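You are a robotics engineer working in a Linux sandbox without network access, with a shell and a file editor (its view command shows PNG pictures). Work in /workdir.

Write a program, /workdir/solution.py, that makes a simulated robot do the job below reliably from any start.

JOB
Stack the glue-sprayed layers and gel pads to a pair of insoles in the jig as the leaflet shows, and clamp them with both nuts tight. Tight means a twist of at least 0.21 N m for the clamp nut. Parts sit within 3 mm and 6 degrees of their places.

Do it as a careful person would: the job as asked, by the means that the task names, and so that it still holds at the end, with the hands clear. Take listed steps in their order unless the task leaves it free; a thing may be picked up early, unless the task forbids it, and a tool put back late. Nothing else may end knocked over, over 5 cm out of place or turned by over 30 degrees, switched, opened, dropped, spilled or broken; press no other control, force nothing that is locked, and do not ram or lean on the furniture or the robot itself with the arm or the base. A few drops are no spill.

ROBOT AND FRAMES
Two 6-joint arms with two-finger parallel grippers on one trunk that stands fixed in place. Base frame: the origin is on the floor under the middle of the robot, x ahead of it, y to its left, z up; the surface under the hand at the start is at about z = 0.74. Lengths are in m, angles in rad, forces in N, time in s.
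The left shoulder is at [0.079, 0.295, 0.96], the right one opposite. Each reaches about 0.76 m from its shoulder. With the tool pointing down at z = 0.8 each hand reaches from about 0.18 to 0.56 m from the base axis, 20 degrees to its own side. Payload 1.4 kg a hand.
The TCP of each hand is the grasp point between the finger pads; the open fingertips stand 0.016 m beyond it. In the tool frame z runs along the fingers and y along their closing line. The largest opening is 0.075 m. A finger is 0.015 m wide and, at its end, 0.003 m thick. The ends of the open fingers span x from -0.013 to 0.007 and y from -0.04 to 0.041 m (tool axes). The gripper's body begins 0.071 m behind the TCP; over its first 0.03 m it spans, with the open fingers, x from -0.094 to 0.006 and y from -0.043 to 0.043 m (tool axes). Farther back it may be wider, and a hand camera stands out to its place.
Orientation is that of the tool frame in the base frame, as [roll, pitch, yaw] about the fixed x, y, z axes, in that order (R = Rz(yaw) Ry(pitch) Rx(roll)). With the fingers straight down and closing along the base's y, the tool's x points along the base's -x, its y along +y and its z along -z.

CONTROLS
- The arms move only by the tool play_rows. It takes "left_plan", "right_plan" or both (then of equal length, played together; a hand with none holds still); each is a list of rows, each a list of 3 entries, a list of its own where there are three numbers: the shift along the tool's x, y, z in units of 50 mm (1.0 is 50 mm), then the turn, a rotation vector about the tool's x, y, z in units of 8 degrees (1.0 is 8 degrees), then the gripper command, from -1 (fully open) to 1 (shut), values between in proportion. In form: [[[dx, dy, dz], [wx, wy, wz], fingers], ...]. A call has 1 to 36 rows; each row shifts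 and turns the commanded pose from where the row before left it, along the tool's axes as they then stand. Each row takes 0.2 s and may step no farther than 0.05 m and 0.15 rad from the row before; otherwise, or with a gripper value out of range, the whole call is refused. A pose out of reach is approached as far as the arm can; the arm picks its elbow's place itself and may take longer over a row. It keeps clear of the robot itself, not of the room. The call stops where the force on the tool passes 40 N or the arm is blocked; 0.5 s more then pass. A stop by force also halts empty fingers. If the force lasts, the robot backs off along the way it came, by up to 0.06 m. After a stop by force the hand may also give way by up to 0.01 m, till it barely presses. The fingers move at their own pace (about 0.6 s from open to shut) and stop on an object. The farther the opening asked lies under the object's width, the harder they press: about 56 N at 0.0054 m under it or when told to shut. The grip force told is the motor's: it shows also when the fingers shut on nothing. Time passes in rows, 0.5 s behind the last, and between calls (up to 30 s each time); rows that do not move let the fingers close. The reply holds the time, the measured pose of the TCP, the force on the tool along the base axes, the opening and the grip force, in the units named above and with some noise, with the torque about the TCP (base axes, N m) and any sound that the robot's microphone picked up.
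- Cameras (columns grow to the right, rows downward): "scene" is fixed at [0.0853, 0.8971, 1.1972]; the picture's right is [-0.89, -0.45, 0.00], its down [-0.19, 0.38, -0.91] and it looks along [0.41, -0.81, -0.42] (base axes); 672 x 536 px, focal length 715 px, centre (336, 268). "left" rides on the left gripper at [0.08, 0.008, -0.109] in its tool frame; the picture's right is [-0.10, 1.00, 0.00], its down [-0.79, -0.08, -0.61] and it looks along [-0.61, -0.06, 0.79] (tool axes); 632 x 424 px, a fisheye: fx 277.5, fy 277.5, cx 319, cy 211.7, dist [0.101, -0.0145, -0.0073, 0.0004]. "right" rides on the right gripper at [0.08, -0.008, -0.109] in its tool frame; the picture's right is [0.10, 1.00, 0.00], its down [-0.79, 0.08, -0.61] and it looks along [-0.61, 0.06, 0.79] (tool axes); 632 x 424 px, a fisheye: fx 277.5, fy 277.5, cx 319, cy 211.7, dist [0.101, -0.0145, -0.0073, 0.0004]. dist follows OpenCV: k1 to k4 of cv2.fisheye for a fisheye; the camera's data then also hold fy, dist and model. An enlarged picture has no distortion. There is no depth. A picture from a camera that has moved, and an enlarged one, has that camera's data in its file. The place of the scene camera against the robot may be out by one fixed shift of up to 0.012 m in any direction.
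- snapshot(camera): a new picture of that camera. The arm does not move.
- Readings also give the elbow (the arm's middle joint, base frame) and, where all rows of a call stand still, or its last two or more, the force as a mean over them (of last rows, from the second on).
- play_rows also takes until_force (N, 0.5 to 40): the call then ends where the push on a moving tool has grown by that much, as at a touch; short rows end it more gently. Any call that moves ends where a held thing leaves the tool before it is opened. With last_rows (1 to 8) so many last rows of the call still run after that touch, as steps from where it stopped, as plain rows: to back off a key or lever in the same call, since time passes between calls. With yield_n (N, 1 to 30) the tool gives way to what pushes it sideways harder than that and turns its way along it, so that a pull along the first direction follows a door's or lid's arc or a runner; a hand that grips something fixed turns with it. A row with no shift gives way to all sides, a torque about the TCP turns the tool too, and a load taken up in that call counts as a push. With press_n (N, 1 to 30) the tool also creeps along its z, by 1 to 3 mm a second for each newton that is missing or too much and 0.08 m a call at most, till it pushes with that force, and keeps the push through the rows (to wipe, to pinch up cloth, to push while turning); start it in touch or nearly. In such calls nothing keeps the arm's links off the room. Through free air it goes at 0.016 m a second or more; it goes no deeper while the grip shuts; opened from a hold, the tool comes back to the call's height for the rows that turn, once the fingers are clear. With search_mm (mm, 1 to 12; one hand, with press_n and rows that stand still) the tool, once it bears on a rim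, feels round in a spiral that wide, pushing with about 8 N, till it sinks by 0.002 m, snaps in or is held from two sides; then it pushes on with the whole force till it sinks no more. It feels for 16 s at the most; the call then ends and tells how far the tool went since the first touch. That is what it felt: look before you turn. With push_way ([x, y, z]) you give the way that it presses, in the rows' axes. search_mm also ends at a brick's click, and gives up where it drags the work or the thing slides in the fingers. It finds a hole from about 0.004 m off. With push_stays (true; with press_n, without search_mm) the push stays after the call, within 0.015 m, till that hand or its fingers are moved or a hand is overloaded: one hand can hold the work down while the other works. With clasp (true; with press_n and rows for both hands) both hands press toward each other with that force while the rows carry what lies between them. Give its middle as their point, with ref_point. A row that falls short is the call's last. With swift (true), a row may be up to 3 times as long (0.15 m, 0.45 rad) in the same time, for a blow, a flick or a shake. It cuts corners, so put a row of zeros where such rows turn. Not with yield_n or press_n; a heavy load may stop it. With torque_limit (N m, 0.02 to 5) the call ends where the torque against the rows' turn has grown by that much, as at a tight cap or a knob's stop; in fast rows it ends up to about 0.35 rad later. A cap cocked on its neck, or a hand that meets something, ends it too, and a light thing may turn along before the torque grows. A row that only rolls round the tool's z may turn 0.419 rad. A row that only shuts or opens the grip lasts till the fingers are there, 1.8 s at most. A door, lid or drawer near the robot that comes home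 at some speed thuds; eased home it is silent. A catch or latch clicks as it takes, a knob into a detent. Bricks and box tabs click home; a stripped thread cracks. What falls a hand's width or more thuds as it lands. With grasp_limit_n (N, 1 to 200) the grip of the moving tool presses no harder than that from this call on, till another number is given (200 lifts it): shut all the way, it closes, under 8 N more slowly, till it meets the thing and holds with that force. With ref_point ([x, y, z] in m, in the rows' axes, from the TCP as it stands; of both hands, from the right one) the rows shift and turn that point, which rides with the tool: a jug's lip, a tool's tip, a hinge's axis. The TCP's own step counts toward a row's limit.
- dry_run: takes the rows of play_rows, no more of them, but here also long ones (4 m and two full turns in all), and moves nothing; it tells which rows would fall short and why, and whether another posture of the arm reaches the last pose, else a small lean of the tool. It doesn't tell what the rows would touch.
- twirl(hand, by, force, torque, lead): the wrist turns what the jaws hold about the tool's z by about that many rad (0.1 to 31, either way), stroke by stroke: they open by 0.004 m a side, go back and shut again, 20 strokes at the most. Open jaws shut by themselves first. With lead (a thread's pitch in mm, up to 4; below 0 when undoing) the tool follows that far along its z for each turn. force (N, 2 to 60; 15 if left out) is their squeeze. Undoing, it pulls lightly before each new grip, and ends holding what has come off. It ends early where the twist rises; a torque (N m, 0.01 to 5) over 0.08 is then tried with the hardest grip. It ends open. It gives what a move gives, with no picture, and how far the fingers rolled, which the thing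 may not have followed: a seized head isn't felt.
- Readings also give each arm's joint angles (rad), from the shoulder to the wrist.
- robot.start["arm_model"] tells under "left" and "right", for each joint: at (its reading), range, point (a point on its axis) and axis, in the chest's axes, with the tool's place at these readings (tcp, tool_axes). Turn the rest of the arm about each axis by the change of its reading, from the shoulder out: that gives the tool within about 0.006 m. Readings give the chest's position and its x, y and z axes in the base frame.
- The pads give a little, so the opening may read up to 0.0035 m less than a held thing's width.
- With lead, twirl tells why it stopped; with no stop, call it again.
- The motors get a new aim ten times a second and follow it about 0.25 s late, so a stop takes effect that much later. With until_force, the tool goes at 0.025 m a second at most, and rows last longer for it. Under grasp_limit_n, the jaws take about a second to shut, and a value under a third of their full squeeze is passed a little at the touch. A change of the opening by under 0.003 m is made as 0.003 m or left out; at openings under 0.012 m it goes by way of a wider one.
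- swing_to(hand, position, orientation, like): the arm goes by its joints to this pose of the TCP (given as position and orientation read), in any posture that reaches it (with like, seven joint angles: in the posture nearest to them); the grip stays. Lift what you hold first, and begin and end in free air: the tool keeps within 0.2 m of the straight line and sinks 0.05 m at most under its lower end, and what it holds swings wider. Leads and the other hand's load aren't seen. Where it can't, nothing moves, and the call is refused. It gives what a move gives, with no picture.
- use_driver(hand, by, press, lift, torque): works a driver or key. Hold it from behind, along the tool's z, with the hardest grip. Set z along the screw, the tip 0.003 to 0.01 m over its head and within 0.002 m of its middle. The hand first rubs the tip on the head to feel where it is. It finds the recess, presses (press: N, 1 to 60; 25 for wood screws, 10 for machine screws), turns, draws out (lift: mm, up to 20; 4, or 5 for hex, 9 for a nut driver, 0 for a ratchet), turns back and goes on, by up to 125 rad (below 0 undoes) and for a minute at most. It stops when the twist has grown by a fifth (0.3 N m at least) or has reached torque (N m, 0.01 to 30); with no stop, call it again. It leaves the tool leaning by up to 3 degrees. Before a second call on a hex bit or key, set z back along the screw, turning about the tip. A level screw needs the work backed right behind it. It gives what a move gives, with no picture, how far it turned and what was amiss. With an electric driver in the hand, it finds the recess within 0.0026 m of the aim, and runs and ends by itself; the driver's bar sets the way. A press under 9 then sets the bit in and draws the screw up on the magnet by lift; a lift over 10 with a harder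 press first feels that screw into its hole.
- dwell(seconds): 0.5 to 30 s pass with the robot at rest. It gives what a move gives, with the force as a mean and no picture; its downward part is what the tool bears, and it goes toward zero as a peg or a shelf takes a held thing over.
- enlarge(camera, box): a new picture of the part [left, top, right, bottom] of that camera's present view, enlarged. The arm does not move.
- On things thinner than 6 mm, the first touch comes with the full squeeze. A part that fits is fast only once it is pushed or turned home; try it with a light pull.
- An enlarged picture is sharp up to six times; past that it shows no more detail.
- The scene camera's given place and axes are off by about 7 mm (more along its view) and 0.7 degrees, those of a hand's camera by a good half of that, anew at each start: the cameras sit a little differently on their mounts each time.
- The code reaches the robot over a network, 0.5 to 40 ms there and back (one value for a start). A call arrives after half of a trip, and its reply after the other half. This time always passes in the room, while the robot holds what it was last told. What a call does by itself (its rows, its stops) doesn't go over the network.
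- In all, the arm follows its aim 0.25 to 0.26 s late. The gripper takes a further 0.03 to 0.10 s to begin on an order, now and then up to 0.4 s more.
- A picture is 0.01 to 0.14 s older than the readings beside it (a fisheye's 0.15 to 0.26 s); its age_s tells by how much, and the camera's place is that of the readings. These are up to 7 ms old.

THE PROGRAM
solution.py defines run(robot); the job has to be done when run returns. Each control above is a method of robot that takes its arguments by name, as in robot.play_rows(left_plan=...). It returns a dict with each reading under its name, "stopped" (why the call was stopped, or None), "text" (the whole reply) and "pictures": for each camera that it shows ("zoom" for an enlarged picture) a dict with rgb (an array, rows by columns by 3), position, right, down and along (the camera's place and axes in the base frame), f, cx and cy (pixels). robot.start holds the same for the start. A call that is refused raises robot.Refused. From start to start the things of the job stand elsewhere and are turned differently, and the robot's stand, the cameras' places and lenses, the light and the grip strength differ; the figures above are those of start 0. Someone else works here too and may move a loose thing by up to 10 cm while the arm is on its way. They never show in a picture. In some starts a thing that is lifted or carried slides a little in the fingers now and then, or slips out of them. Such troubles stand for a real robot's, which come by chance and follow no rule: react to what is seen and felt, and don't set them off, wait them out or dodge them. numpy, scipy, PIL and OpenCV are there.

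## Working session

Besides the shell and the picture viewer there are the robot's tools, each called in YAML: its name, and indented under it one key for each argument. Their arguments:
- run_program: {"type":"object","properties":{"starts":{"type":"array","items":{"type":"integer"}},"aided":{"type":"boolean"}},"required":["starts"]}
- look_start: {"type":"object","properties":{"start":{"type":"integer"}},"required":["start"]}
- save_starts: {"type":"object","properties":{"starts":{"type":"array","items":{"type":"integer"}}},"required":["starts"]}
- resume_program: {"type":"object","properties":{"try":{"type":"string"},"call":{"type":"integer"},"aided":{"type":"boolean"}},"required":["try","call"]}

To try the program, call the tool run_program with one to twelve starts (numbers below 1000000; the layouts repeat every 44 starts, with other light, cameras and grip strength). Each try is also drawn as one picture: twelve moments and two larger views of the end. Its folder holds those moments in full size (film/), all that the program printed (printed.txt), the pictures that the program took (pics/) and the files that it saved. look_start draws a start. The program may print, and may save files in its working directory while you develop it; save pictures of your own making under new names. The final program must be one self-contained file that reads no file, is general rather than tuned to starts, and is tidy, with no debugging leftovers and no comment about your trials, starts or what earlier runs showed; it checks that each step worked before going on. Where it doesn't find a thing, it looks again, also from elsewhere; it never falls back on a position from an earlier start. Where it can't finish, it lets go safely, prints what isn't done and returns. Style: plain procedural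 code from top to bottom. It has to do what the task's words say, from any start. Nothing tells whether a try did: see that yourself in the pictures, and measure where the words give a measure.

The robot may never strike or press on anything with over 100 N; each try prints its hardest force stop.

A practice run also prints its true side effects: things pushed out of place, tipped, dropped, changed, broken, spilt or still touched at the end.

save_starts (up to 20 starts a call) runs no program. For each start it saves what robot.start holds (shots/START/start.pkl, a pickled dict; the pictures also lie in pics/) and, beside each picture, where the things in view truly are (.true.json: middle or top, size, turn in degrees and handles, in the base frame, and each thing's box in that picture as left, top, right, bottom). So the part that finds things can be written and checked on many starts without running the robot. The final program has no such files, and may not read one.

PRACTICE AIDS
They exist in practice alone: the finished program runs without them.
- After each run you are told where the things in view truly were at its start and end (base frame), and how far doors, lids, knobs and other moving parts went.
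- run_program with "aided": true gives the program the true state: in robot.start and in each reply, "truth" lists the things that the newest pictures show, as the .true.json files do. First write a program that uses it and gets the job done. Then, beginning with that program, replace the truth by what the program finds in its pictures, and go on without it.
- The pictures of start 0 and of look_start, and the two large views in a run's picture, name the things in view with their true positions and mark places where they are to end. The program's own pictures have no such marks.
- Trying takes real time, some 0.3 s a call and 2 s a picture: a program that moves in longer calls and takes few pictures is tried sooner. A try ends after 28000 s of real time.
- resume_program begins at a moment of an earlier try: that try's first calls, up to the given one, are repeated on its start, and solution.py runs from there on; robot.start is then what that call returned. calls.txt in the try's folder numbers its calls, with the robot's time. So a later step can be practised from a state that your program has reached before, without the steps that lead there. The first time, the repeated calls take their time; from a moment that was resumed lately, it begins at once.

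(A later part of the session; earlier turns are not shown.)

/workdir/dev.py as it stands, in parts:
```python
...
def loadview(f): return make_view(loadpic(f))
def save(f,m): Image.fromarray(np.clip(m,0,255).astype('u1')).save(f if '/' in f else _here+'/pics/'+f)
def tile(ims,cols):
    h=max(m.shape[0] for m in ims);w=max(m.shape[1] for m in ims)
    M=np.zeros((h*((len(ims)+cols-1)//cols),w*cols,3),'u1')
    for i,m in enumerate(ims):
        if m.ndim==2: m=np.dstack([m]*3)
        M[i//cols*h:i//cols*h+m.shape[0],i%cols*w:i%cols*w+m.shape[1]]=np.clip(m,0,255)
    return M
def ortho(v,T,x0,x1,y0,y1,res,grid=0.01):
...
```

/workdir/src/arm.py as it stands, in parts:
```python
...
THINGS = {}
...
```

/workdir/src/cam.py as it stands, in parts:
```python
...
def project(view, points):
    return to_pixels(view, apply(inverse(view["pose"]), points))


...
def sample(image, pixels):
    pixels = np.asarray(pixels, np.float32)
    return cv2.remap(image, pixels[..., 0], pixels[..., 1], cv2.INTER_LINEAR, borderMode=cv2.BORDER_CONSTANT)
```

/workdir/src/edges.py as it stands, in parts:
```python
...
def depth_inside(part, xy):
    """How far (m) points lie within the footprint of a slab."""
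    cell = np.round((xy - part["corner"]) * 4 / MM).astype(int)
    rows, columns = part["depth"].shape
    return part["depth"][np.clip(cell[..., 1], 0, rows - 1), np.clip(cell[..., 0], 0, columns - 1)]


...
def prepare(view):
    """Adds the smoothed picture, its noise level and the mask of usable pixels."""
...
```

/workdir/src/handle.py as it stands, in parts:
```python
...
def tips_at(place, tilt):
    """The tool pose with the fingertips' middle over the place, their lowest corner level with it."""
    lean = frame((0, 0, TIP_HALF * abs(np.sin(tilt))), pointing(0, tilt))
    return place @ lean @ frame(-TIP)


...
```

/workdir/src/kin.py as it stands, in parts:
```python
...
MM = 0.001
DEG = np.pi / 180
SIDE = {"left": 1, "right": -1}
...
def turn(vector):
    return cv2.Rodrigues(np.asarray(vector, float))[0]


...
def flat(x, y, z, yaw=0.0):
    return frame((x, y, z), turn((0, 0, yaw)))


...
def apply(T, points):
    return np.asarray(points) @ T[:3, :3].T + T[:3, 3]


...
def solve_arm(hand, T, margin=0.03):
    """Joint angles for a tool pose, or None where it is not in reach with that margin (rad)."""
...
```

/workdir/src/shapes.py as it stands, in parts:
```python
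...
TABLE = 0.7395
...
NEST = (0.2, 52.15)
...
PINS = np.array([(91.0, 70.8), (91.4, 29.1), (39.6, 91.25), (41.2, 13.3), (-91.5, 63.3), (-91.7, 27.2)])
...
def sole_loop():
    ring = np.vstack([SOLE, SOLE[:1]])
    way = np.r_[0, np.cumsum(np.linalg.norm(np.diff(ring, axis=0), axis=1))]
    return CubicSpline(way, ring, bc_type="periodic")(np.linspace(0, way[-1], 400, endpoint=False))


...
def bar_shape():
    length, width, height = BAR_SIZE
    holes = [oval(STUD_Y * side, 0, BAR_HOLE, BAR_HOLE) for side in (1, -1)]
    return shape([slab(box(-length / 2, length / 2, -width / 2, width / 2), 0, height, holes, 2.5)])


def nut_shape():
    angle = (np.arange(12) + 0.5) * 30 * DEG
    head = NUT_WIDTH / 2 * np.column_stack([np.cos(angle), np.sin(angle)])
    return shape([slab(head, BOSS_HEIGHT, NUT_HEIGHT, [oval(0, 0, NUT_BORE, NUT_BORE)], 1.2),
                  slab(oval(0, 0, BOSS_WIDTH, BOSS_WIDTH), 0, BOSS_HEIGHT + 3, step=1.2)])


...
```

```bash
cd /workdir && cat devlog.py build.py lg.sh sv.py dev.py; echo ------; cat /tmp/t2.py; echo -----; cat /tmp/r.py
```

```text
import pickle,os,sys
np.set_printoptions(precision=2,suppress=True,linewidth=190)
_T0=time.time()
def _fmt(a):
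    if isinstance(a,dict): return ' '.join(f"{k.replace('left ','L').replace('right ','R')}:{_fmt(v)}" for k,v in a.items() if not (isinstance(v,tuple) and len(v)==2 and np.isscalar(v[0]) and v[0]==0))
    if isinstance(a,tuple): return '/'.join(_fmt(x) for x in a)
    if isinstance(a,(float,np.floating)): return '%.2f'%a
    return str(a)
def LOG(*a): print(*[_fmt(x) for x in a],flush=True)
_N={'calls':0,'clock':0}
def overlay(v,names=None,scale=1):
    m=cv2.resize((255*(v['rgb']/255)**0.75).astype('u1'),None,fx=scale,fy=scale,interpolation=cv2.INTER_CUBIC)
    fr=cv2.resize(v['free'],None,fx=scale,fy=scale,interpolation=cv2.INTER_NEAREST);m[fr==0,2]=np.clip(m[fr==0,2].astype(int)+30,0,255)
    for n,rows in visible_edges(v,THINGS,names or list(THINGS)).items():
        for p in project(v,apply(THINGS[n]['pose'],rows[:,:3])):
            x,y=np.round((p+0.5)*scale-0.5).astype(int);k=1+(scale>1 or v['dist'] is None)
            m[y:y+k,x:x+k]=(0,255,0)
    return m
def _state():
    return ARMS,{n:{k:x for k,x in t.items() if k!='shape'} for n,t in THINGS.items()}
def SHOW(v):
    os.makedirs('st',exist_ok=True)
    pickle.dump((_state(),{k:x for k,x in v.items() if k not in('smooth','distances')}),open('st/v%03d.pkl'%_N['calls'],'wb'))
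def CHECK(tag=''):
    os.makedirs('st',exist_ok=True)
    pickle.dump((_state(),None),open('st/c%03d.pkl'%_N['calls'],'wb'));LOG('=== checkpoint',tag,'clock',_N['clock'],'real %.0f cpu %.0f'%(time.time()-_T0,time.process_time()))
def _shape(n):
    if n=='jig': return jig_shape()
    if n=='bar': return bar_shape()
    if 'nut' in n: return nut_shape()
    s,k=n.split();return tray_shape(SIDE[s]) if k=='tray' else part_shape(k,SIDE[s])
def RESTORE(f):
    (a,t),v=pickle.load(open(f,'rb'));ARMS.clear();ARMS.update(a);THINGS.clear()
    for n in t: THINGS[n]={**t[n],'shape':_shape(n)}
    _N['calls']=int(os.path.basename(f)[1:-4])
    if v: fr=v['free'];prepare(v);v['free']=fr
    return v
def LOG(*a): print('[%d]'%_N['calls'],*[_fmt(x) for x in a],flush=True,file=open('log.txt','a') if '/runs/' in os.getcwd() else sys.stdout)
class Counted:
    def __init__(s,r): s._r=r;s.start=r.start;s.Refused=r.Refused;s.spent={}
    def __getattr__(s,n):
        def f(**k):
            t=time.time();r=getattr(s._r,n)(**k);_N['calls']+=1;_N['clock']=r.get('clock',_N['clock'])
            a=s.spent.setdefault(n,[0,0]);a[0]+=1;a[1]+=time.time()-t
            odd=[l for l in r['text'].split('\n') if not l.startswith(('clock','left_','right_','chest','left joints','right joints'))]
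            if odd and n not in('snapshot','enlarge'): LOG('SAID',odd)
            return r
        return f
import sys
src=''.join(open(f'/workdir/src/{f}.py').read() for f in open('/workdir/src/order.txt').read().split())
open('/workdir/solution.py','w').write(src+'\n\n'+open('/workdir/devlog.py').read()+''.join(open(f).read() for f in sys.argv[1:]))
compile(open('/workdir/solution.py').read(),'solution.py','exec')
#!/bin/bash
cut -c1-${W:-190} runs/$1/log.txt | grep -v '] look\|checkpoint\|] camera\|] fingers\|] errors\|] tray\|] jig' | sed 's/  */ /g; s/\[ /[/g; s/\(\.[0-9]\)[0-9]\b/\1/g'
from dev import *
import dev
run=sys.argv[1];run=run if '/' in run else glob.glob('runs/*'+run)[-1]
cols,scale=int(sys.argv[2]),float(sys.argv[3]);ims=[]
for a in sys.argv[4:]:
    raw=a.endswith('r');k=int(a.rstrip('r'))
    v=RESTORE(f'{run}/st/v{k:03d}.pkl');m=cv2.resize((255*(v['rgb']/255)**0.75).astype('u1'),None,fx=scale,fy=scale,interpolation=cv2.INTER_CUBIC) if raw else overlay(v,None,scale)
    cv2.putText(m,str(k),(5,20),0,0.7,(255,255,0),2);ims.append(m)
save('a.png',tile(ims,cols))
import json,pickle,glob,sys,os,time
from PIL import Image
_here=os.path.dirname(os.path.abspath(__file__))
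for _f in open(_here+'/src/order.txt').read().split():
    exec(compile(open(f'{_here}/src/{_f}.py').read(),f'{_here}/src/{_f}.py','exec'))
exec(open(_here+'/devlog.py').read())
np.set_printoptions(precision=3,suppress=True,linewidth=170)
def loadpic(f):
    d=json.load(open(f.replace('.png','.json')));d['rgb']=np.array(Image.open(f).convert('RGB'));return d
def loadview(f): return make_view(loadpic(f))
def save(f,m): Image.fromarray(np.clip(m,0,255).astype('u1')).save(f if '/' in f else _here+'/pics/'+f)
def tile(ims,cols):
    h=max(m.shape[0] for m in ims);w=max(m.shape[1] for m in ims)
    M=np.zeros((h*((len(ims)+cols-1)//cols),w*cols,3),'u1')
    for i,m in enumerate(ims):
        if m.ndim==2: m=np.dstack([m]*3)
        M[i//cols*h:i//cols*h+m.shape[0],i%cols*w:i%cols*w+m.shape[1]]=np.clip(m,0,255)
    return M
def ortho(v,T,x0,x1,y0,y1,res,grid=0.01):
    X,Y=np.meshgrid(np.arange(x0,x1,res),np.arange(y1,y0,-res))
    m=np.clip(sample(v['rgb'],project(v,apply(T,np.stack([X,Y,X*0],-1))))*1.3,0,255).astype('u1')
    if grid:
        for x in np.arange(np.ceil(x0/grid),x1/grid):
            for y in np.arange(np.ceil(y0/grid),y1/grid):
                cv2.circle(m,(int(round((x*grid-x0)/res)),int(round((y1-y*grid)/res))),1 if (x%5 or y%5) else 2,(0,255,255) if (x%5 or y%5) else (255,0,0),-1)
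    return m
------
def off(A,B): return difference(A,B)*1000
def rel(A,B): return difference(inverse(B)@A,np.eye(4))*1000
def near(robot,h,goal,weights,tag):
    for k in range(6):
        e=rel(tool_pose(h)@frame(TIP),goal@frame(TIP));LOG(tag,k,e)
        if np.abs(np.atleast_2d(weights)@e).max()<1: break
        if k<5: nudge(robot,h,goal)
def layer(robot,h,kind):
    s=SIDE[h]
    n=h+' '+kind;g=flat(WAIST[0]*MM,WAIST[1]*MM*s,(THICK[kind]-min(THICK[kind]+1.5,10))*MM,WAIST[2]*s)
    tilt=least_tilt(h,[THINGS[n]['pose']@g,seat(kind,h)@frame((0.008,0,0))@g]);LOG(n,'tilt',tilt/DEG)
    G=lambda:tips_at(THINGS[n]['pose']@g,tilt)
    ARMS[h]['opening']=0.060
    move(robot,h,(raised(G(),0.07),FAST),(raised(G(),0.014),EASY));look(robot,h,{n:lying(.002,.02)},wait=0.3)
    move(robot,h,(G(),SLOW));near(robot,h,G(),np.diag([1/4,1/2.5,1/1.5,0,0,0]),'at grip')
    r=set_fingers(robot,h,0,grasp_limit_n=10);LOG('grip',r[h+'_gripper_width']*1000,r[h+'_grip_force'])
    hold(h,n);g0=ARMS[h]['grip']
    S=lambda dx,z,a:pitched(seat(kind,h)@frame((dx*MM,0,(z-LEVEL[kind])*MM)),-0.09,a*DEG)@inverse(ARMS[h]['grip'])
    move(robot,h,(raised(G(),0.065),EASY),(S(3,80,4),FAST),(S(3,41,4),EASY))
    for attempt in range(4):
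        look(robot,h,{n:loose(.002,.03)},wait=0.3);LOG('in hand',off(ARMS[h]['grip'],g0),ARMS[h]['width']*1000)
        for k in range(4):
            e=rel(THINGS[n]['pose'],seat(kind,h));lat=e[1]+e[5]*np.array([-.09,.04]);LOG('hover',k,e,lat)
            if np.abs(lat/[1.5,0.7]).max()<1 or k==3: break
            nudge(robot,h,S(3,39,4))
        end=S(0,LEVEL[kind]+2.5,0)
        move(robot,h,(S(3,30.5,4),SLOW),(S(-3,30.5,4),0.004),(end,0.004))
        look(robot,h,{n:loose(.001,.03)},wait=0.3);toe=apply(inverse(THINGS['jig']['pose'])@THINGS[n]['pose'],[(.09,0,0),(-.09,0,0)])[:,2]*1000
        LOG('DOWN',n,attempt,'miss',off(tool_pose(h),end),'seat',rel(THINGS[n]['pose'],seat(kind,h)),'toe',toe)
        if toe.max()<31: break
        move(robot,h,(S(3,41,4),SLOW))
    let_go(robot,h,'jig',0.056);T=THINGS[n]['pose'];THINGS[n]['pose']=flat(*T[:2,3],seat(kind,h)[2,3],yaw_of(T))
    move(robot,h,(raised(tool_pose(h),0.065),EASY));v=look(robot,h,{n:lying(.002,.02)},wait=0.3);LOG('PLACED',n,rel(THINGS[n]['pose'],seat(kind,h)),v['seen'][n])
    CHECK(n)
def pad(robot,h,kind,depth=3.0,A=17):
    s=SIDE[h];n=h+' '+kind;g=flat(0.0025,0,(5-depth)*MM);f=h+' foam'
    hole=lambda:THINGS[f]['pose']@flat(CUT_OUTS[kind][0]*MM,CUT_OUTS[kind][1]*MM*s,0)
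    tilt=least_tilt(h,[THINGS[n]['pose']@g,pitched(hole(),0,A*DEG)@frame((0.008,0,0))@g]);LOG(n,'tilt',tilt/DEG)
    G=lambda:tips_at(THINGS[n]['pose']@g,tilt)
    ARMS[h]['opening']=(PAD_SIZE[kind][1]+12)*MM
    Z=lambda sp:look(robot,h,{n:sp,**({f:lying(.001,.01)} if np.linalg.norm((tool_pose(h)-hole())[:3,3])<0.1 else {})},at=THINGS[n]['pose'][:3,3],size=220,wait=0.3)
    move(robot,h,(raised(G(),0.07),FAST),(raised(G(),0.012),EASY));look(robot,h,{n:lying(.002,.02 if kind=='arch' else 1e-6)},wait=0.3)
    move(robot,h,(G(),SLOW));near(robot,h,G(),np.diag([1/1.5,1/1.5,1/0.7,0,0,0]),'at grip')
    r=set_fingers(robot,h,0,grasp_limit_n=15,rows=2);LOG('grip',r[h+'_gripper_width']*1000,r[h+'_grip_force'])
    hold(h,n);g0=ARMS[h]['grip'];g0[1,3]=0
    S=lambda dx,z,a:pitched(hole()@frame((dx*MM,0,z*MM)),0,a*DEG)@inverse(ARMS[h]['grip'])
    up=PAD_SIZE[kind][0]/2*np.sin(A*DEG)+5
    move(robot,h,(raised(G(),0.065),EASY),(S(3,64,A),FAST),(S(2.5,up+5,A),EASY))
    Z(np.array([.001,.0005,.0005,.03,.05,.02]));LOG('in hand',off(ARMS[h]['grip'],g0),ARMS[h]['width']*1000)
    near(robot,h,S(2.5,up+1.5,A),np.diag([1/1.2,1/.7,1/2,0,0,0]),'hover')
    for w,rows in (((2.5,up-4,A),1),((-4,up-3.5,A),1)):
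        T=S(*w);nudge(robot,h,T,rows);LOG('read miss',off(tool_pose(h),T)[:3])
    Z(np.array([.0005,.0005,.0005,.03,.08,.02]));LOG('hole',rel(THINGS[n]['pose'],hole()),'up',up)
    let_go(robot,h,f,(PAD_SIZE[kind][1]+7)*MM);THINGS[n]['pose']=hole()
    move(robot,h,(raised(tool_pose(h),0.02),EASY));v=Z(lying(.0003,.01));LOG('PLACED',n,rel(THINGS[n]['pose'],hole()),v['seen'][n],'foam',rel(THINGS[f]['pose'],seat('foam',h)),v['seen'][f])
    move(robot,h,(in_reach(h,raised(tool_pose(h),0.04)),FAST))
    CHECK(n)
-----
def run(robot):
    robot=Counted(robot);RESTORE('/workdir/runs/015_start13/st/c083.pkl')
    for h in HANDS[::-1]:
        o='left' if h=='right' else 'right'
        move(robot,o,(survey_pose(o,-0.15,-0.02,0.12,0,10),FAST))
        for kind in ('heel','arch','ball','toe'): pad(robot,h,kind)
```

View /workdir/start0/pics/000_scene.png

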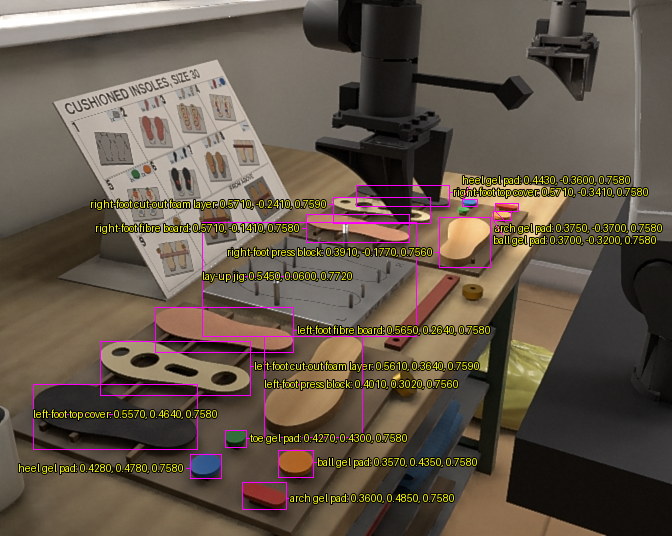

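```bash
cd /workdir && mkdir -p exp && cp /tmp/t2.py /tmp/r.py exp/ && ls runs shots pics | head -120; ls runs/019_start13 runs/019_start13/st runs/019_start13/film; cat mont.py; cat shots/13/pics/000_scene.true.json | head -c 2500
```

```text
pics:
a.png
b.png
c.png
m_left.png
m_right.png
m_scene.png

runs:
002_start1
003_start0
005_start3
006_start4
007_start10
007_start4
008_start4
009_start13
009_start15
009_start4
010_start1
010_start13
010_start17
010_start4
011_start13
011_start15
012_start13
013_start13
014_start13
015_start13
015_start15
016_start15
017_start15
018_start15
019_start13

shots:
0
1
10
11
12
13
14
15
16
17
18
19
2
20
21
22
23
24
25
26
27
28
29
3
30
31
32
33
4
5
6
7
8
9
runs/019_start13:
calls.txt
film
film.png
log.txt
pics
printed.txt
solution.py
st

runs/019_start13/film:
00_0s.png
01_23s.png
02_40s.png
03_64s.png
04_85s.png
05_102s.png
06_121s.png
07_147s.png
08_176s.png
09_231s.png
10_276s.png
11_319s.png

runs/019_start13/st:
c102.pkl
c120.pkl
c134.pkl
c147.pkl
c168.pkl
c186.pkl
v086.pkl
v091.pkl
v098.pkl
v101.pkl
v104.pkl
v110.pkl
v116.pkl
v119.pkl
v122.pkl
v126.pkl
v130.pkl
v133.pkl
v136.pkl
v140.pkl
v143.pkl
v146.pkl
v150.pkl
v156.pkl
v164.pkl
v167.pkl
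v170.pkl
v175.pkl
v182.pkl
v185.pkl
v188.pkl
v192.pkl
import sys
from PIL import Image
def mont(out,files,cols=2,scale=1.0):
    ims=[Image.open(f).convert('RGB') for f in files]
    ims=[m.resize((int(m.width*scale),int(m.height*scale)),Image.LANCZOS) for m in ims]
    w=max(m.width for m in ims);h=max(m.height for m in ims)
    M=Image.new('RGB',(w*cols,h*((len(ims)+cols-1)//cols)))
    for i,m in enumerate(ims): M.paste(m,((i%cols)*w,(i//cols)*h))
    M.save(out)
if __name__=='__main__':
    mont(sys.argv[1],sys.argv[4:],int(sys.argv[2]),float(sys.argv[3]))
{"time_s": 0.0, "things": [{"name": "lay-up jig", "centre": [0.495, 0.01, 0.772], "size": [0.236, 0.23, 0.064], "yaw": -90.0, "tilt": 0, "foot_top_z": [0.74, 0.803], "box": [236, 228, 430, 337]}, {"name": "left-foot fibre board", "centre": [0.517, 0.208, 0.758], "size": [0.07, 0.192, 0.003], "yaw": -89.0, "tilt": 0, "foot_top_z": [0.757, 0.76], "box": [244, 220, 339, 246]}, {"name": "left-foot cut-out foam layer", "centre": [0.516, 0.308, 0.759], "size": [0.07, 0.192, 0.005], "yaw": -89.0, "tilt": 0, "foot_top_z": [0.757, 0.762], "box": [225, 203, 316, 227]}, {"name": "left-foot top cover", "centre": [0.514, 0.408, 0.758], "size": [0.07, 0.192, 0.003], "yaw": -89.0, "tilt": 0, "foot_top_z": [0.757, 0.76], "box": [209, 190, 296, 211]}, {"name": "left-foot press block", "centre": [0.354, 0.251, 0.756], "size": [0.07, 0.192, 0.014], "yaw": 1.0, "tilt": 0, "foot_top_z": [0.749, 0.763], "box": [173, 219, 230, 264]}, {"name": "heel gel pad", "centre": [0.386, 0.426, 0.758], "size": [0.028, 0.028, 0.005], "yaw": -89.0, "tilt": 0, "foot_top_z": [0.756, 0.761], "box": [183, 203, 197, 210]}, {"name": "arch gel pad", "centre": [0.318, 0.435, 0.758], "size": [0.016, 0.042, 0.005], "yaw": -89.0, "tilt": 0, "foot_top_z": [0.756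, 0.761], "box": [145, 207, 166, 214]}, {"name": "ball gel pad", "centre": [0.313, 0.385, 0.758], "size": [0.032, 0.032, 0.005], "yaw": -89.0, "tilt": 0, "foot_top_z": [0.756, 0.761], "box": [151, 215, 168, 223]}, {"name": "toe gel pad", "centre": [0.383, 0.379, 0.758], "size": [0.02, 0.02, 0.005], "yaw": -89.0, "tilt": 0, "foot_top_z": [0.756, 0.761], "box": [190, 211, 201, 217]}, {"name": "right-foot fibre board", "centre": [0.511, -0.189, 0.758], "size": [0.07, 0.192, 0.003], "yaw": -90.0, "tilt": 0, "foot_top_z": [0.757, 0.76], "box": [338, 309, 464, 352]}, {"name": "right-foot cut-out foam layer", "centre": [0.511, -0.289, 0.759], "size": [0.07, 0.192, 0.005], "yaw": -90.0, "tilt": 0, "foot_top_z": [0.757, 0.762], "box": [376, 341, 512, 394]}, {"name": "right-foot top cover", "centre": [0.51, -0.389, 0.758], "size": [0.07, 0.192, 0.003], "yaw": -90.0, "tilt": 0, "foot_top_z": [0.757, 0.76], "box": [422, 382, 570, 446]}, {"name": "right-foot press block", "centre": [0.348, -0.232, 0.756], "size": [0.07, 0.192, 0.014], "yaw": 180.0, "tilt": 0, "foot_top_z": [0.749, 0.763], "box": [274, 337, 362, 435]}, {"name": "heel gel pad", "centre": [0.382, -0.407, 0.758], "size": [0.028, 0.028, 0.005], "yaw": -90.0, "tilt": 0, "foot_top_z": [0.756, 0.761],
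```

View /workdir/runs/019_start13/film.png

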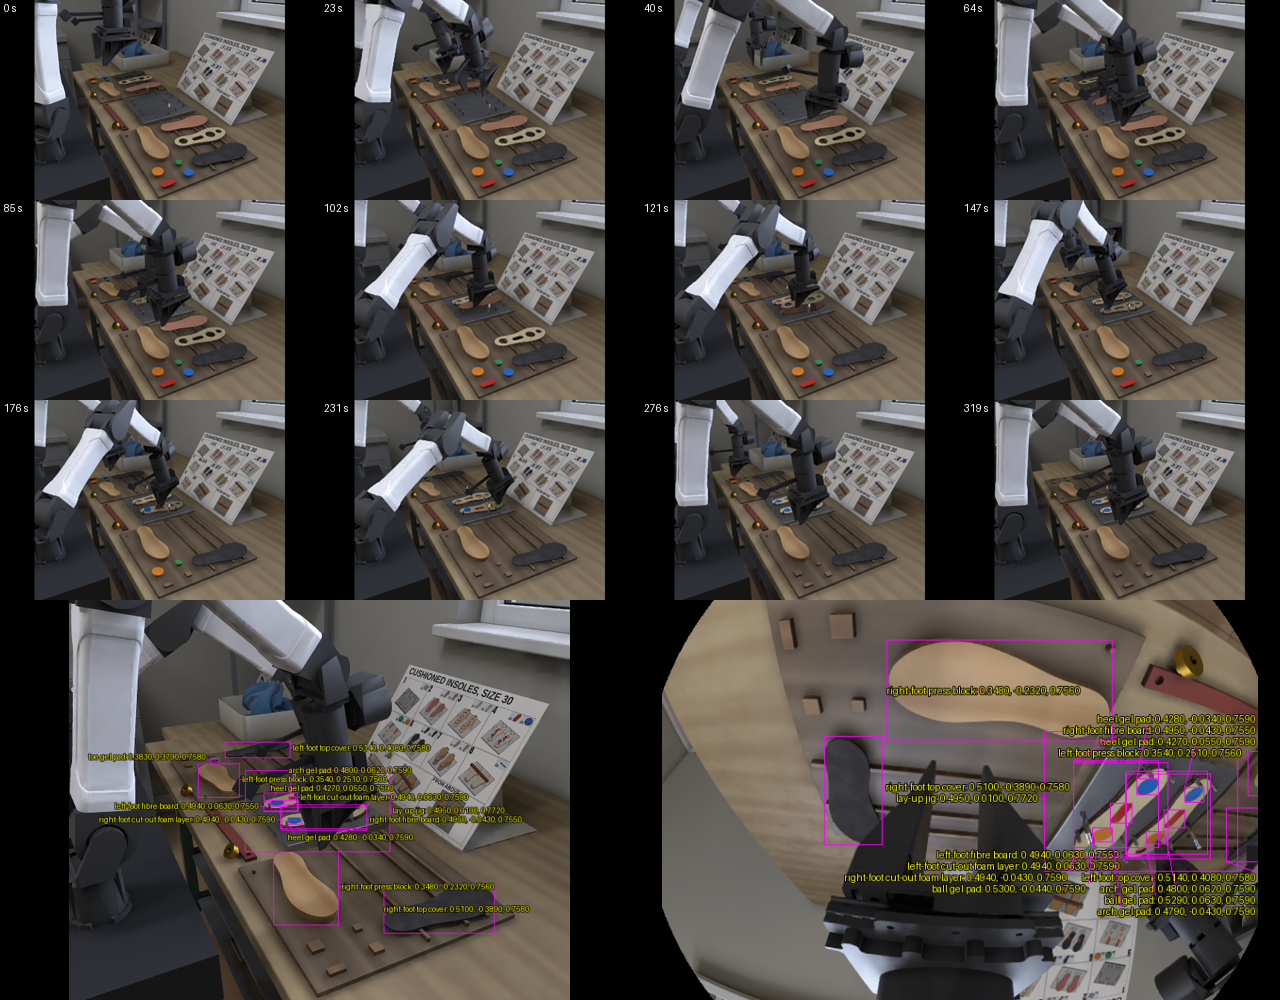

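```bash
cd /workdir && export OMP_NUM_THREADS=1 OPENBLAS_NUM_THREADS=1 && cat > /tmp/o1.py <<'E'
import sys;sys.path.insert(0,'/workdir')
from dev import *
ims=[]
for n in [int(a) for a in sys.argv[1:]]:
    v=loadview(f'shots/{n}/pics/000_scene.png');tr=json.load(open(f'shots/{n}/pics/000_scene.true.json'))['things']
    j=[t for t in tr if 'jig' in t['name']][0]['centre']
    m=ortho(v,flat(j[0],j[1],TABLE,-np.pi/2),-0.7,0.7,-0.36,0.2,0.0028,0)
    for x in (-0.25,-0.3): cv2.line(m,(0,int((0.2-x)/0.0028)),(500,int((0.2-x)/0.0028)),(0,255,255),1)
    cv2.putText(m,str(n),(5,20),0,0.7,(255,255,0),2);ims.append(m)
save('a.png',tile(ims,3))
E
python /tmp/o1.py 0 1 2 3 4 5 6 7 12 13 16 17 18 19 20 21 26 33
```

```text
(no output)
```

View /workdir/pics/a.png

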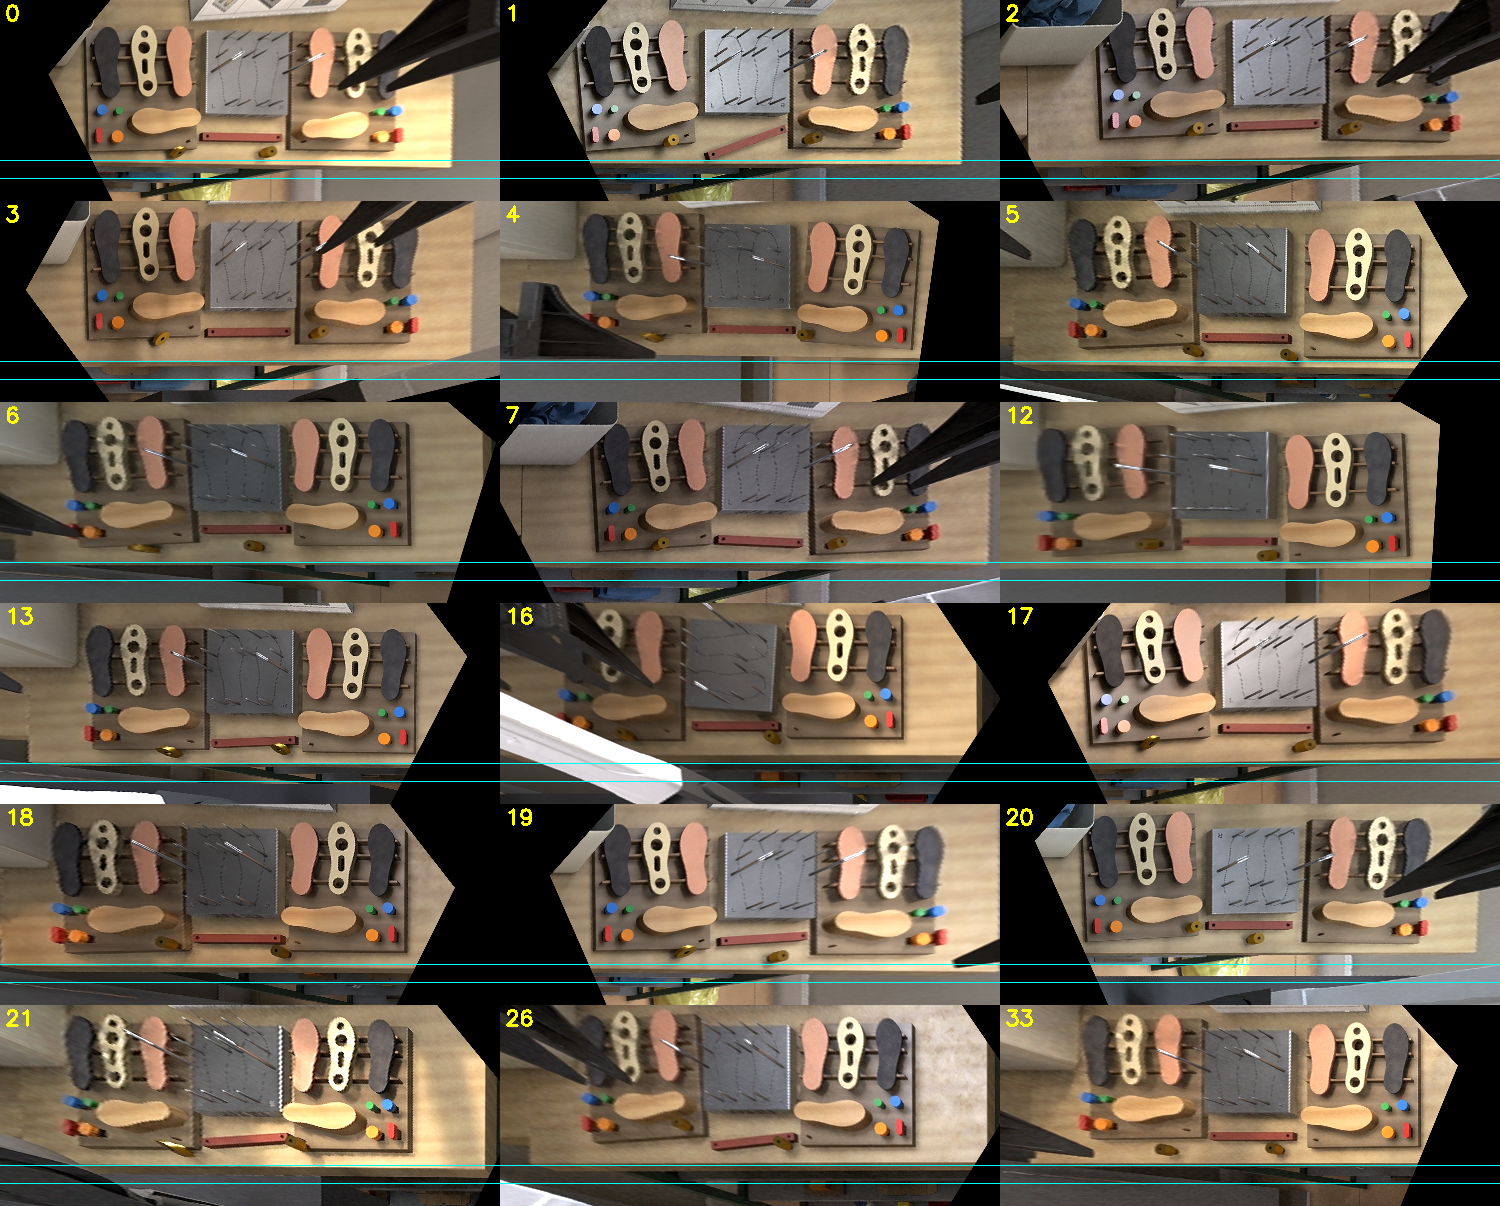

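```bash
cd /workdir && export OMP_NUM_THREADS=1 OPENBLAS_NUM_THREADS=1 && cat > /tmp/o2.py <<'E'
import sys;sys.path.insert(0,'/workdir')
from dev import *
def truth(n):
    d={}
    for f in glob.glob(f'shots/{n}/pics/*.true.json'):
        for t in json.load(open(f))['things']: d[t['name']]=t
    return d
for n in range(34):
    d=truth(n);j=d['lay-up jig']['centre'];out=[]
    for side,s in SIDE.items():
        t=d.get(side+'-foot cut-out foam layer')
        if not t: out.append(np.full(3,np.nan));continue
        T=flat(*t['centre'][:2],0,(t['yaw']+90)*DEG)
        P=apply(T,[(x*MM,-160.5*MM*s,0) for x in (101,-100,-233.6)]);out.append((P[:,1]-j[1])*s*1000-118)
    print(n,j[:2],np.round(out[0]),np.round(out[1]),np.round(out[0]+out[1]))
for tilt in (0,10,20,30,40):
    row=[]
    for y in (0.1,0.05,0,-0.05):
        best=0
        for x in np.arange(0.35,0.7,0.005):
            if all(solve_arm('left',tips_at(flat(x,y,z,-np.pi/2),tilt*DEG),0.05) is not None for z in (0.78,0.83)): best=x
        row.append(best)
    print('bar tilt',tilt,np.array(row))
E
python /tmp/o2.py
```

```text
0 [0.545, 0.06] [29. 22. 17.] [22. 22. 22.] [52. 45. 40.]
1 [0.595, 0.01] [47. 29. 18.] [22. 22. 22.] [69. 52. 40.]
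2 [0.595, 0.01] [39. 32. 27.] [29. 22. 17.] [68. 54. 45.]
3 [0.545, 0.06] [27. 24. 21.] [22. 22. 22.] [50. 46. 44.]
4 [0.545, 0.01] [29. 22. 17.] [44. 30. 21.] [73. 52. 38.]
5 [0.595, 0.01] [36. 25. 18.] [42. 42. 42.] [79. 68. 61.]
6 [0.595, -0.09] [34. 23. 16.] [22. 22. 22.] [57. 46. 39.]
7 [0.595, 0.01] [40. 26. 17.] [16. 27. 34.] [56. 53. 51.]
8 [0.545, 0.06] [35. 32. 29.] [23. 20. 17.] [59. 52. 47.]
9 [0.595, 0.01] [32. 21. 14.] [22. 22. 22.] [55. 44. 37.]
10 [0.545, 0.01] [22. 22. 22.] [22. 22. 22.] [45. 45. 45.]
11 [0.545, 0.06] [28. 25. 22.] [19. 26. 31.] [47. 51. 53.]
12 [0.595, -0.04] [38. 27. 20.] [31. 42. 49.] [69. 69. 69.]
13 [0.495, 0.01] [21. 18. 15.] [20. 20. 20.] [42. 38. 36.]
14 [0.595, 0.01] [35. 28. 23.] [39. 28. 21.] [74. 57. 45.]
15 [0.495, 0.01] [42. 28. 19.] [22. 22. 22.] [64. 50. 41.]
16 [0.576, 0.01] [26. 26. 26.] [22. 22. 22.] [48. 48. 48.]
17 [0.645, -0.04] [40. 29. 22.] [22. 22. 22.] [63. 52. 45.]
18 [0.645, -0.04] [30. 23. 18.] [22. 22. 22.] [53. 46. 41.]
19 [0.645, -0.04] [37. 34. 31.] [18. 18. 18.] [56. 52. 50.]
20 [0.465, -0.09] [43. 32. 25.] [43. 40. 37.] [86. 72. 63.]
21 [0.545, 0.06] [22. 22. 22.] [22. 22. 22.] [45. 45. 45.]
22 [0.595, 0.01] [19. 22. 25.] [53. 35. 24.] [72. 58. 48.]
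23 [0.545, 0.06] [37. 26. 19.] [39. 28. 21.] [76. 55. 41.]
24 [0.595, 0.01] [18. 25. 30.] [26. 29. 32.] [44. 54. 61.]
25 [0.595, 0.01] [39. 25. 16.] [22. 22. 22.] [61. 47. 38.]
26 [0.645, -0.04] [38. 24. 15.] [22. 22. 22.] [60. 46. 37.]
27 [0.595, -0.09] [54. 36. 25.] [25. 25. 25.] [78. 61. 49.]
28 [0.545, 0.06] [28. 21. 16.] [22. 22. 22.] [51. 44. 39.]
29 [0.595, 0.01] [39. 25. 16.] [22. 22. 22.] [61. 47. 38.]
30 [0.545, 0.06] [34. 27. 22.] [37. 30. 25.] [71. 57. 48.]
31 [0.595, 0.01] [22. 22. 22.] [35. 46. 53.] [58. 68. 75.]
32 [0.595, 0.01] [39. 32. 27.] [40. 29. 22.] [79. 62. 50.]
33 [0.645, -0.04] [26. 23. 20.] [37. 40. 43.] [63. 63. 63.]
bar tilt 0 [0.51  0.475 0.44  0.385]
bar tilt 10 [0.53  0.505 0.47  0.43 ]
bar tilt 20 [0.545 0.53  0.505 0.47 ]
bar tilt 30 [0.56  0.55  0.53  0.505]
bar tilt 40 [0.575 0.565 0.55  0.53 ]
```

```bash
cd /workdir && export OMP_NUM_THREADS=1 OPENBLAS_NUM_THREADS=1 && cat > /tmp/o3.py <<'E'
import sys;sys.path.insert(0,'/workdir')
from dev import *
ims=[]
for n in [int(a) for a in sys.argv[1:]]:
    tr=json.load(open(f'shots/{n}/pics/000_scene.true.json'))['things']
    j=[t for t in tr if 'jig' in t['name']][0]['centre']
    ms=[]
    for h,(a,b) in (('left',(-0.42,0)),('right',(0,0.42))):
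        v=loadview(f'shots/{n}/pics/000_{h}.png')
        ms.append(ortho(v,flat(j[0],j[1],TABLE+0.01,-np.pi/2),a,b,-0.29,-0.09,0.0012,0))
    m=np.hstack(ms);cv2.putText(m,str(n),(5,20),0,0.7,(255,255,0),2);ims.append(m)
save('a.png',tile(ims,2))
E
python /tmp/o3.py 0 1 2 3 4 5 6 7 13 15 17 19 21 26
grep -l '"name": "[^"]*nut' shots/*/pics/*.true.json | wc -l; python - <<'E'
import json,glob
for f in sorted(glob.glob('/workdir/shots/*/pics/*.true.json')):
    for t in json.load(open(f))['things']:
        if 'nut' in t['name']: print(f[15:-10],t['centre'],t['tilt'],t['foot_top_z'])
E
```

```text
0
```

View /workdir/pics/a.png

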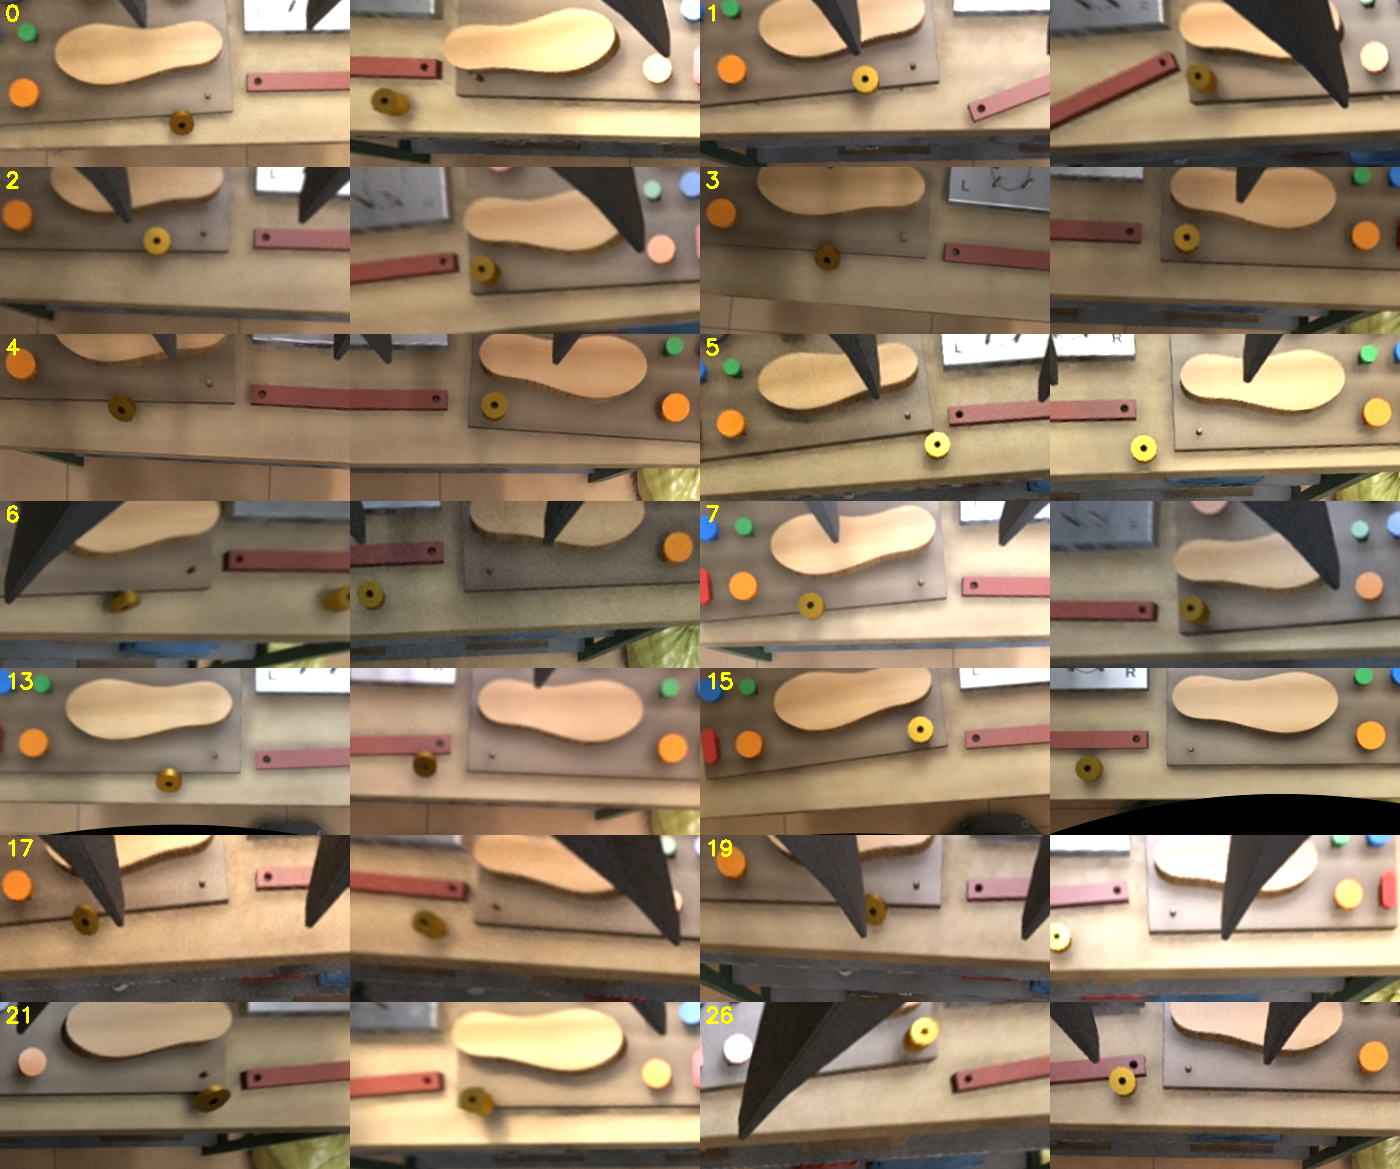

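```bash
cd /workdir && export OMP_NUM_THREADS=1 OPENBLAS_NUM_THREADS=1 && cat > /tmp/o4.py <<'E'
import sys;sys.path.insert(0,'/workdir')
from dev import *
L=sole_loop()+NEST
def gaps(dx,dy): return np.array([np.linalg.norm(L+(dx,dy)-p,axis=1).min()-2.5 for p in PINS])
for dx in (-3,-2,-1,0,1,2,3): print(dx,gaps(dx,0))
E
python /tmp/o4.py; ./lg.sh 019_start13 | grep 'PLACED\|hole\|in hand'; python sv.py 019_start13 3 0.7 101r 119r 133r 146r 146 192
```

```text
-3 [ 3.564  3.41   1.638  1.387 -0.23  -0.968]
-2 [ 2.844  2.679  1.577  1.446  0.455 -0.219]
-1 [2.101 1.921 1.533 1.526 1.086 0.444]
0 [1.397 1.232 1.507 1.625 1.802 1.174]
1 [0.699 0.491 1.498 1.741 2.48  1.906]
2 [-0.009 -0.146  1.508  1.874  3.21   2.647]
3 [-0.617 -0.851  1.516  1.991  3.931  3.408]
[91] in hand [-0.4 -0.1 -0.1 78.6 -20.9 -12.6] 26.9
[98] hole [3.4 2.0 5.2 1.5 -277.3 -2.7] up 9.0
[101] PLACED right heel [-0.1 -0.4 -0. -0. -0. -0.1] 59/0.4 foam [-0.4 -0.3 0. -0. 0. -3.3] 274/0.9
[110] in hand [-1.2 0.0 0.4 4.2 1.1 3.3 ] 15.2
[116] hole [0.4 0.0 6.8 16.7 -334.1 32.4] up 11.1
[119] PLACED right arch [0.3 0.1 -0. -0. 0. -0.7] 68/1.0 foam [-2.1 0.3 0. -0. 0. -18.2] 317/0.8
[126] in hand [-0.9 0.2 0.3 -28.6 -13.4 6.1] 31.2
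[130] hole [0.7 -0.3 4.7 3.5 -315.8 4.1] up 9.6
[133] PLACED right ball [0.2 -0.1 -0. -0. 0. -0.1 ] 68/1.0 foam [-1.6 -0.2 0. -0. 0. -10.9] 248/0.8
[140] in hand [-0.5 -0.0 0.1 25.9 -3.7 -9.2] 18.7
[143] hole [-0.0 0.5 6.3 3.3 -306.0 -6.1] up 7.9
[146] PLACED right toe [-0.2 0.4 -0. 0. -0. 0.1] 41/0.6 foam [-1.3 -0.7 0. -0. 0. -4.9] 183/0.9
[156] in hand [-0.2 0.0 0.1 -62.4 -13.2 11.4] 26.9
[164] hole [0.5 0.0 5.8 2.1 -291.8 7.7] up 9.0
[167] PLACED left heel [0.3 0.1 -0. 0. 0. 0.1] 60/1.0 foam [-0.3 0.9 0. 0. 0. -2.6] 307/0.9
[175] in hand [0.0 -0.1 -0.3 -1.3 -1.1 -3.6] 15.2
[182] hole [0.4 0.1 5.2 -5.5 -292.9 -2.3] up 11.1
[185] PLACED left arch [0.1 0. -0. -0. 0. -3.3] 85/1.0 foam [-1.0 0.8 0. 0. 0. 5.3] 320/0.8
[192] in hand [-0.6 0.1 -0.6 -161.4 -14.0 34.4] 30.8
```

View /workdir/pics/a.png

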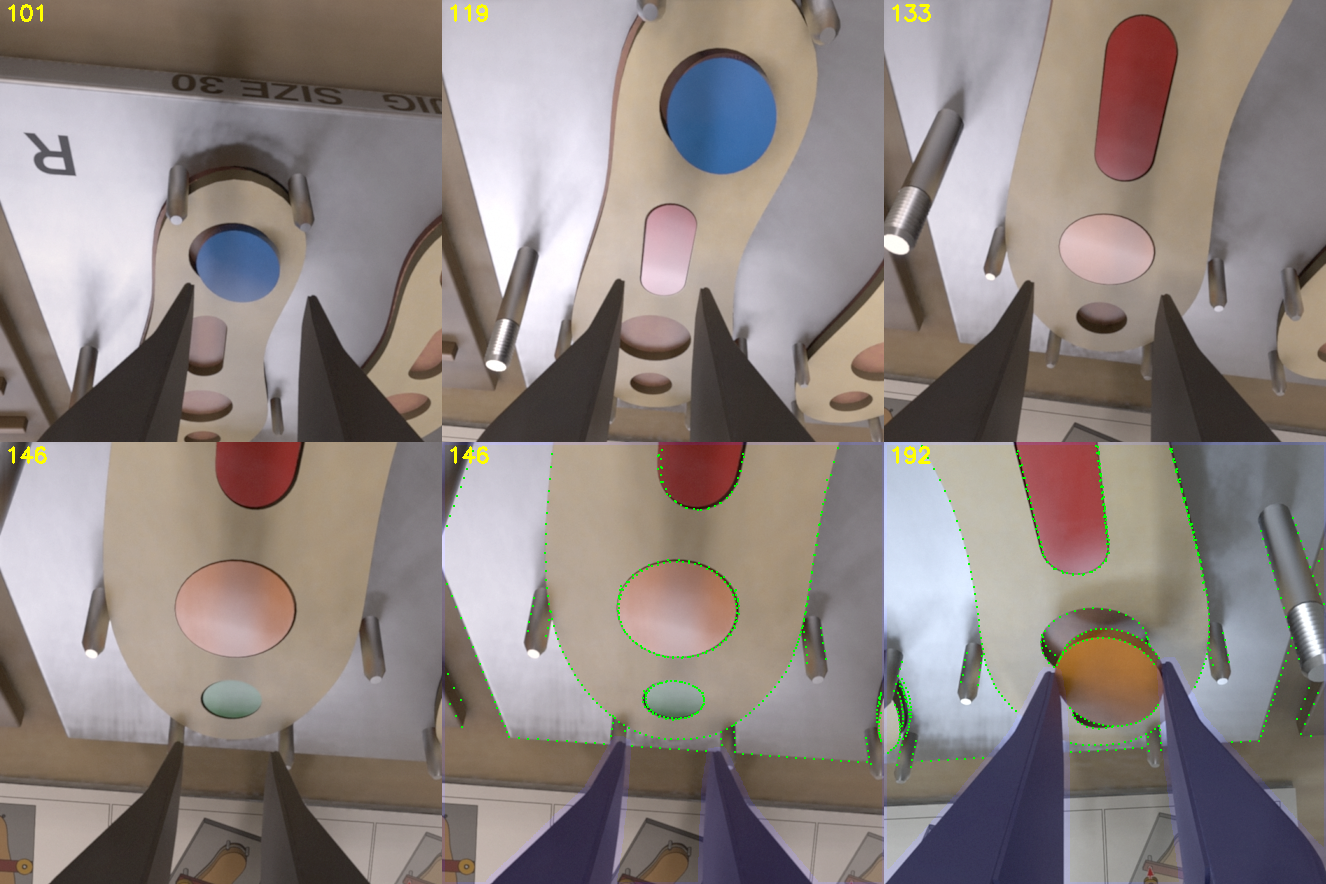

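```bash
cd /workdir && export OMP_NUM_THREADS=1 OPENBLAS_NUM_THREADS=1 && cat > src/find.py <<'E'


# ---------------------------------------------------------------- finding loose things

# What sets each kind off from its surroundings: weights of the logarithms of red, green and blue.
TINT = {"board": (1.2, -1, 0), "foam": (-0.6, 1, 0), "cover": (-1, -0.3, 0.9), "block": (1, 0, -0.7),
        "heel": (-1, 0, 1), "arch": (1, -1.4, 0.4), "ball": (1, 0, -1), "toe": (-0.7, 1, -0.3),
        "bar": (1, -1.6, 0.6), "nut": (-0.6, 1.6, -1)}
CELL = 2 * MM


def kind_of(name):
    return name.split()[-1]


def colour_seeds(view, name, middle, half, count):
    """Flat poses within half (m, along x and y) of the middle where the view shows the thing's colour and outline."""
    outline = THINGS[name]["shape"]["slabs"][0]
    border = int(np.linalg.norm(outline["points"], axis=1).max() / CELL) + 6
    nx, ny = (np.array(half) / CELL).astype(int) + border
    grid = np.dstack([*np.mgrid[-nx:nx + 1, -ny:ny + 1] * CELL + np.reshape(middle[:2], (2, 1, 1)),
                      np.full((2 * nx + 1, 2 * ny + 1), TABLE + 0.016)])
    pixels = project(view, grid)
    usable = sample(view["free"], pixels) > 250
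    if not usable.any():
        return []
    tint = np.log(sample(view["smooth"], pixels) + 12) @ np.float32(TINT[kind_of(name)])
    tint[~usable] = np.median(tint[usable])
    patch = np.dstack(np.mgrid[-border:border + 1, -border:border + 1]) * CELL
    yaws, scores = np.arange(0, 2 * np.pi, 4 / border), []
    for yaw in yaws:
        inside = (depth_inside(outline, patch @ turn((0, 0, yaw))[:2, :2]) > 0).astype(np.float32)
        ring = cv2.dilate(inside, np.ones((9, 9))) - cv2.dilate(inside, np.ones((3, 3)))
        scores.append(cv2.filter2D(tint, -1, inside / inside.sum() - ring / ring.sum())[border:-border, border:-border])
    best, seeds = np.max(scores, 0), []
    for _ in range(count):
        i, j = np.unravel_index(best.argmax(), best.shape)
        yaw = yaws[np.argmax([score[i, j] for score in scores])]
        seeds.append((float(best[i, j]), flat(*grid[i + border, j + border] - [0, 0, outline["z"][1]], yaw)))
        cv2.circle(best, (int(j), int(i)), 12, -1, -1)
    return seeds
E
echo "kin cam shapes edges arm look survey find handle" > src/order.txt
cat > /tmp/o5.py <<'E'
import sys;sys.path.insert(0,'/workdir')
from dev import *
ims=[]
THINGS['bar']={'shape':bar_shape()};THINGS['nut']={'shape':nut_shape()}
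for n in range(34):
    tr=json.load(open(f'shots/{n}/pics/000_scene.true.json'))['things']
    j=[t for t in tr if 'jig' in t['name']][0]['centre']
    for h,s in SIDE.items():
        v=prepare(loadview(f'shots/{n}/pics/000_{h}.png'))
        sd=colour_seeds(v,'nut',np.array([j[0]-0.2,j[1]+0.15*s]),(0.07,0.17),2)
        p=project(v,sd[0][1][:3,3]+[0,0,.016]);m=cv2.resize(cv2.getRectSubPix(v['rgb'],(50,50),tuple(map(float,p))),(100,100))
        cv2.putText(m,'%d %.2f %.2f'%(n,sd[0][0],sd[1][0]),(1,10),0,0.4,(0,255,255),1);ims.append(m)
save('a.png',tile(ims,12))
E
time python /tmp/o5.py
```

```text
real	0m5.108s
user	0m4.945s
sys	0m0.120s
```

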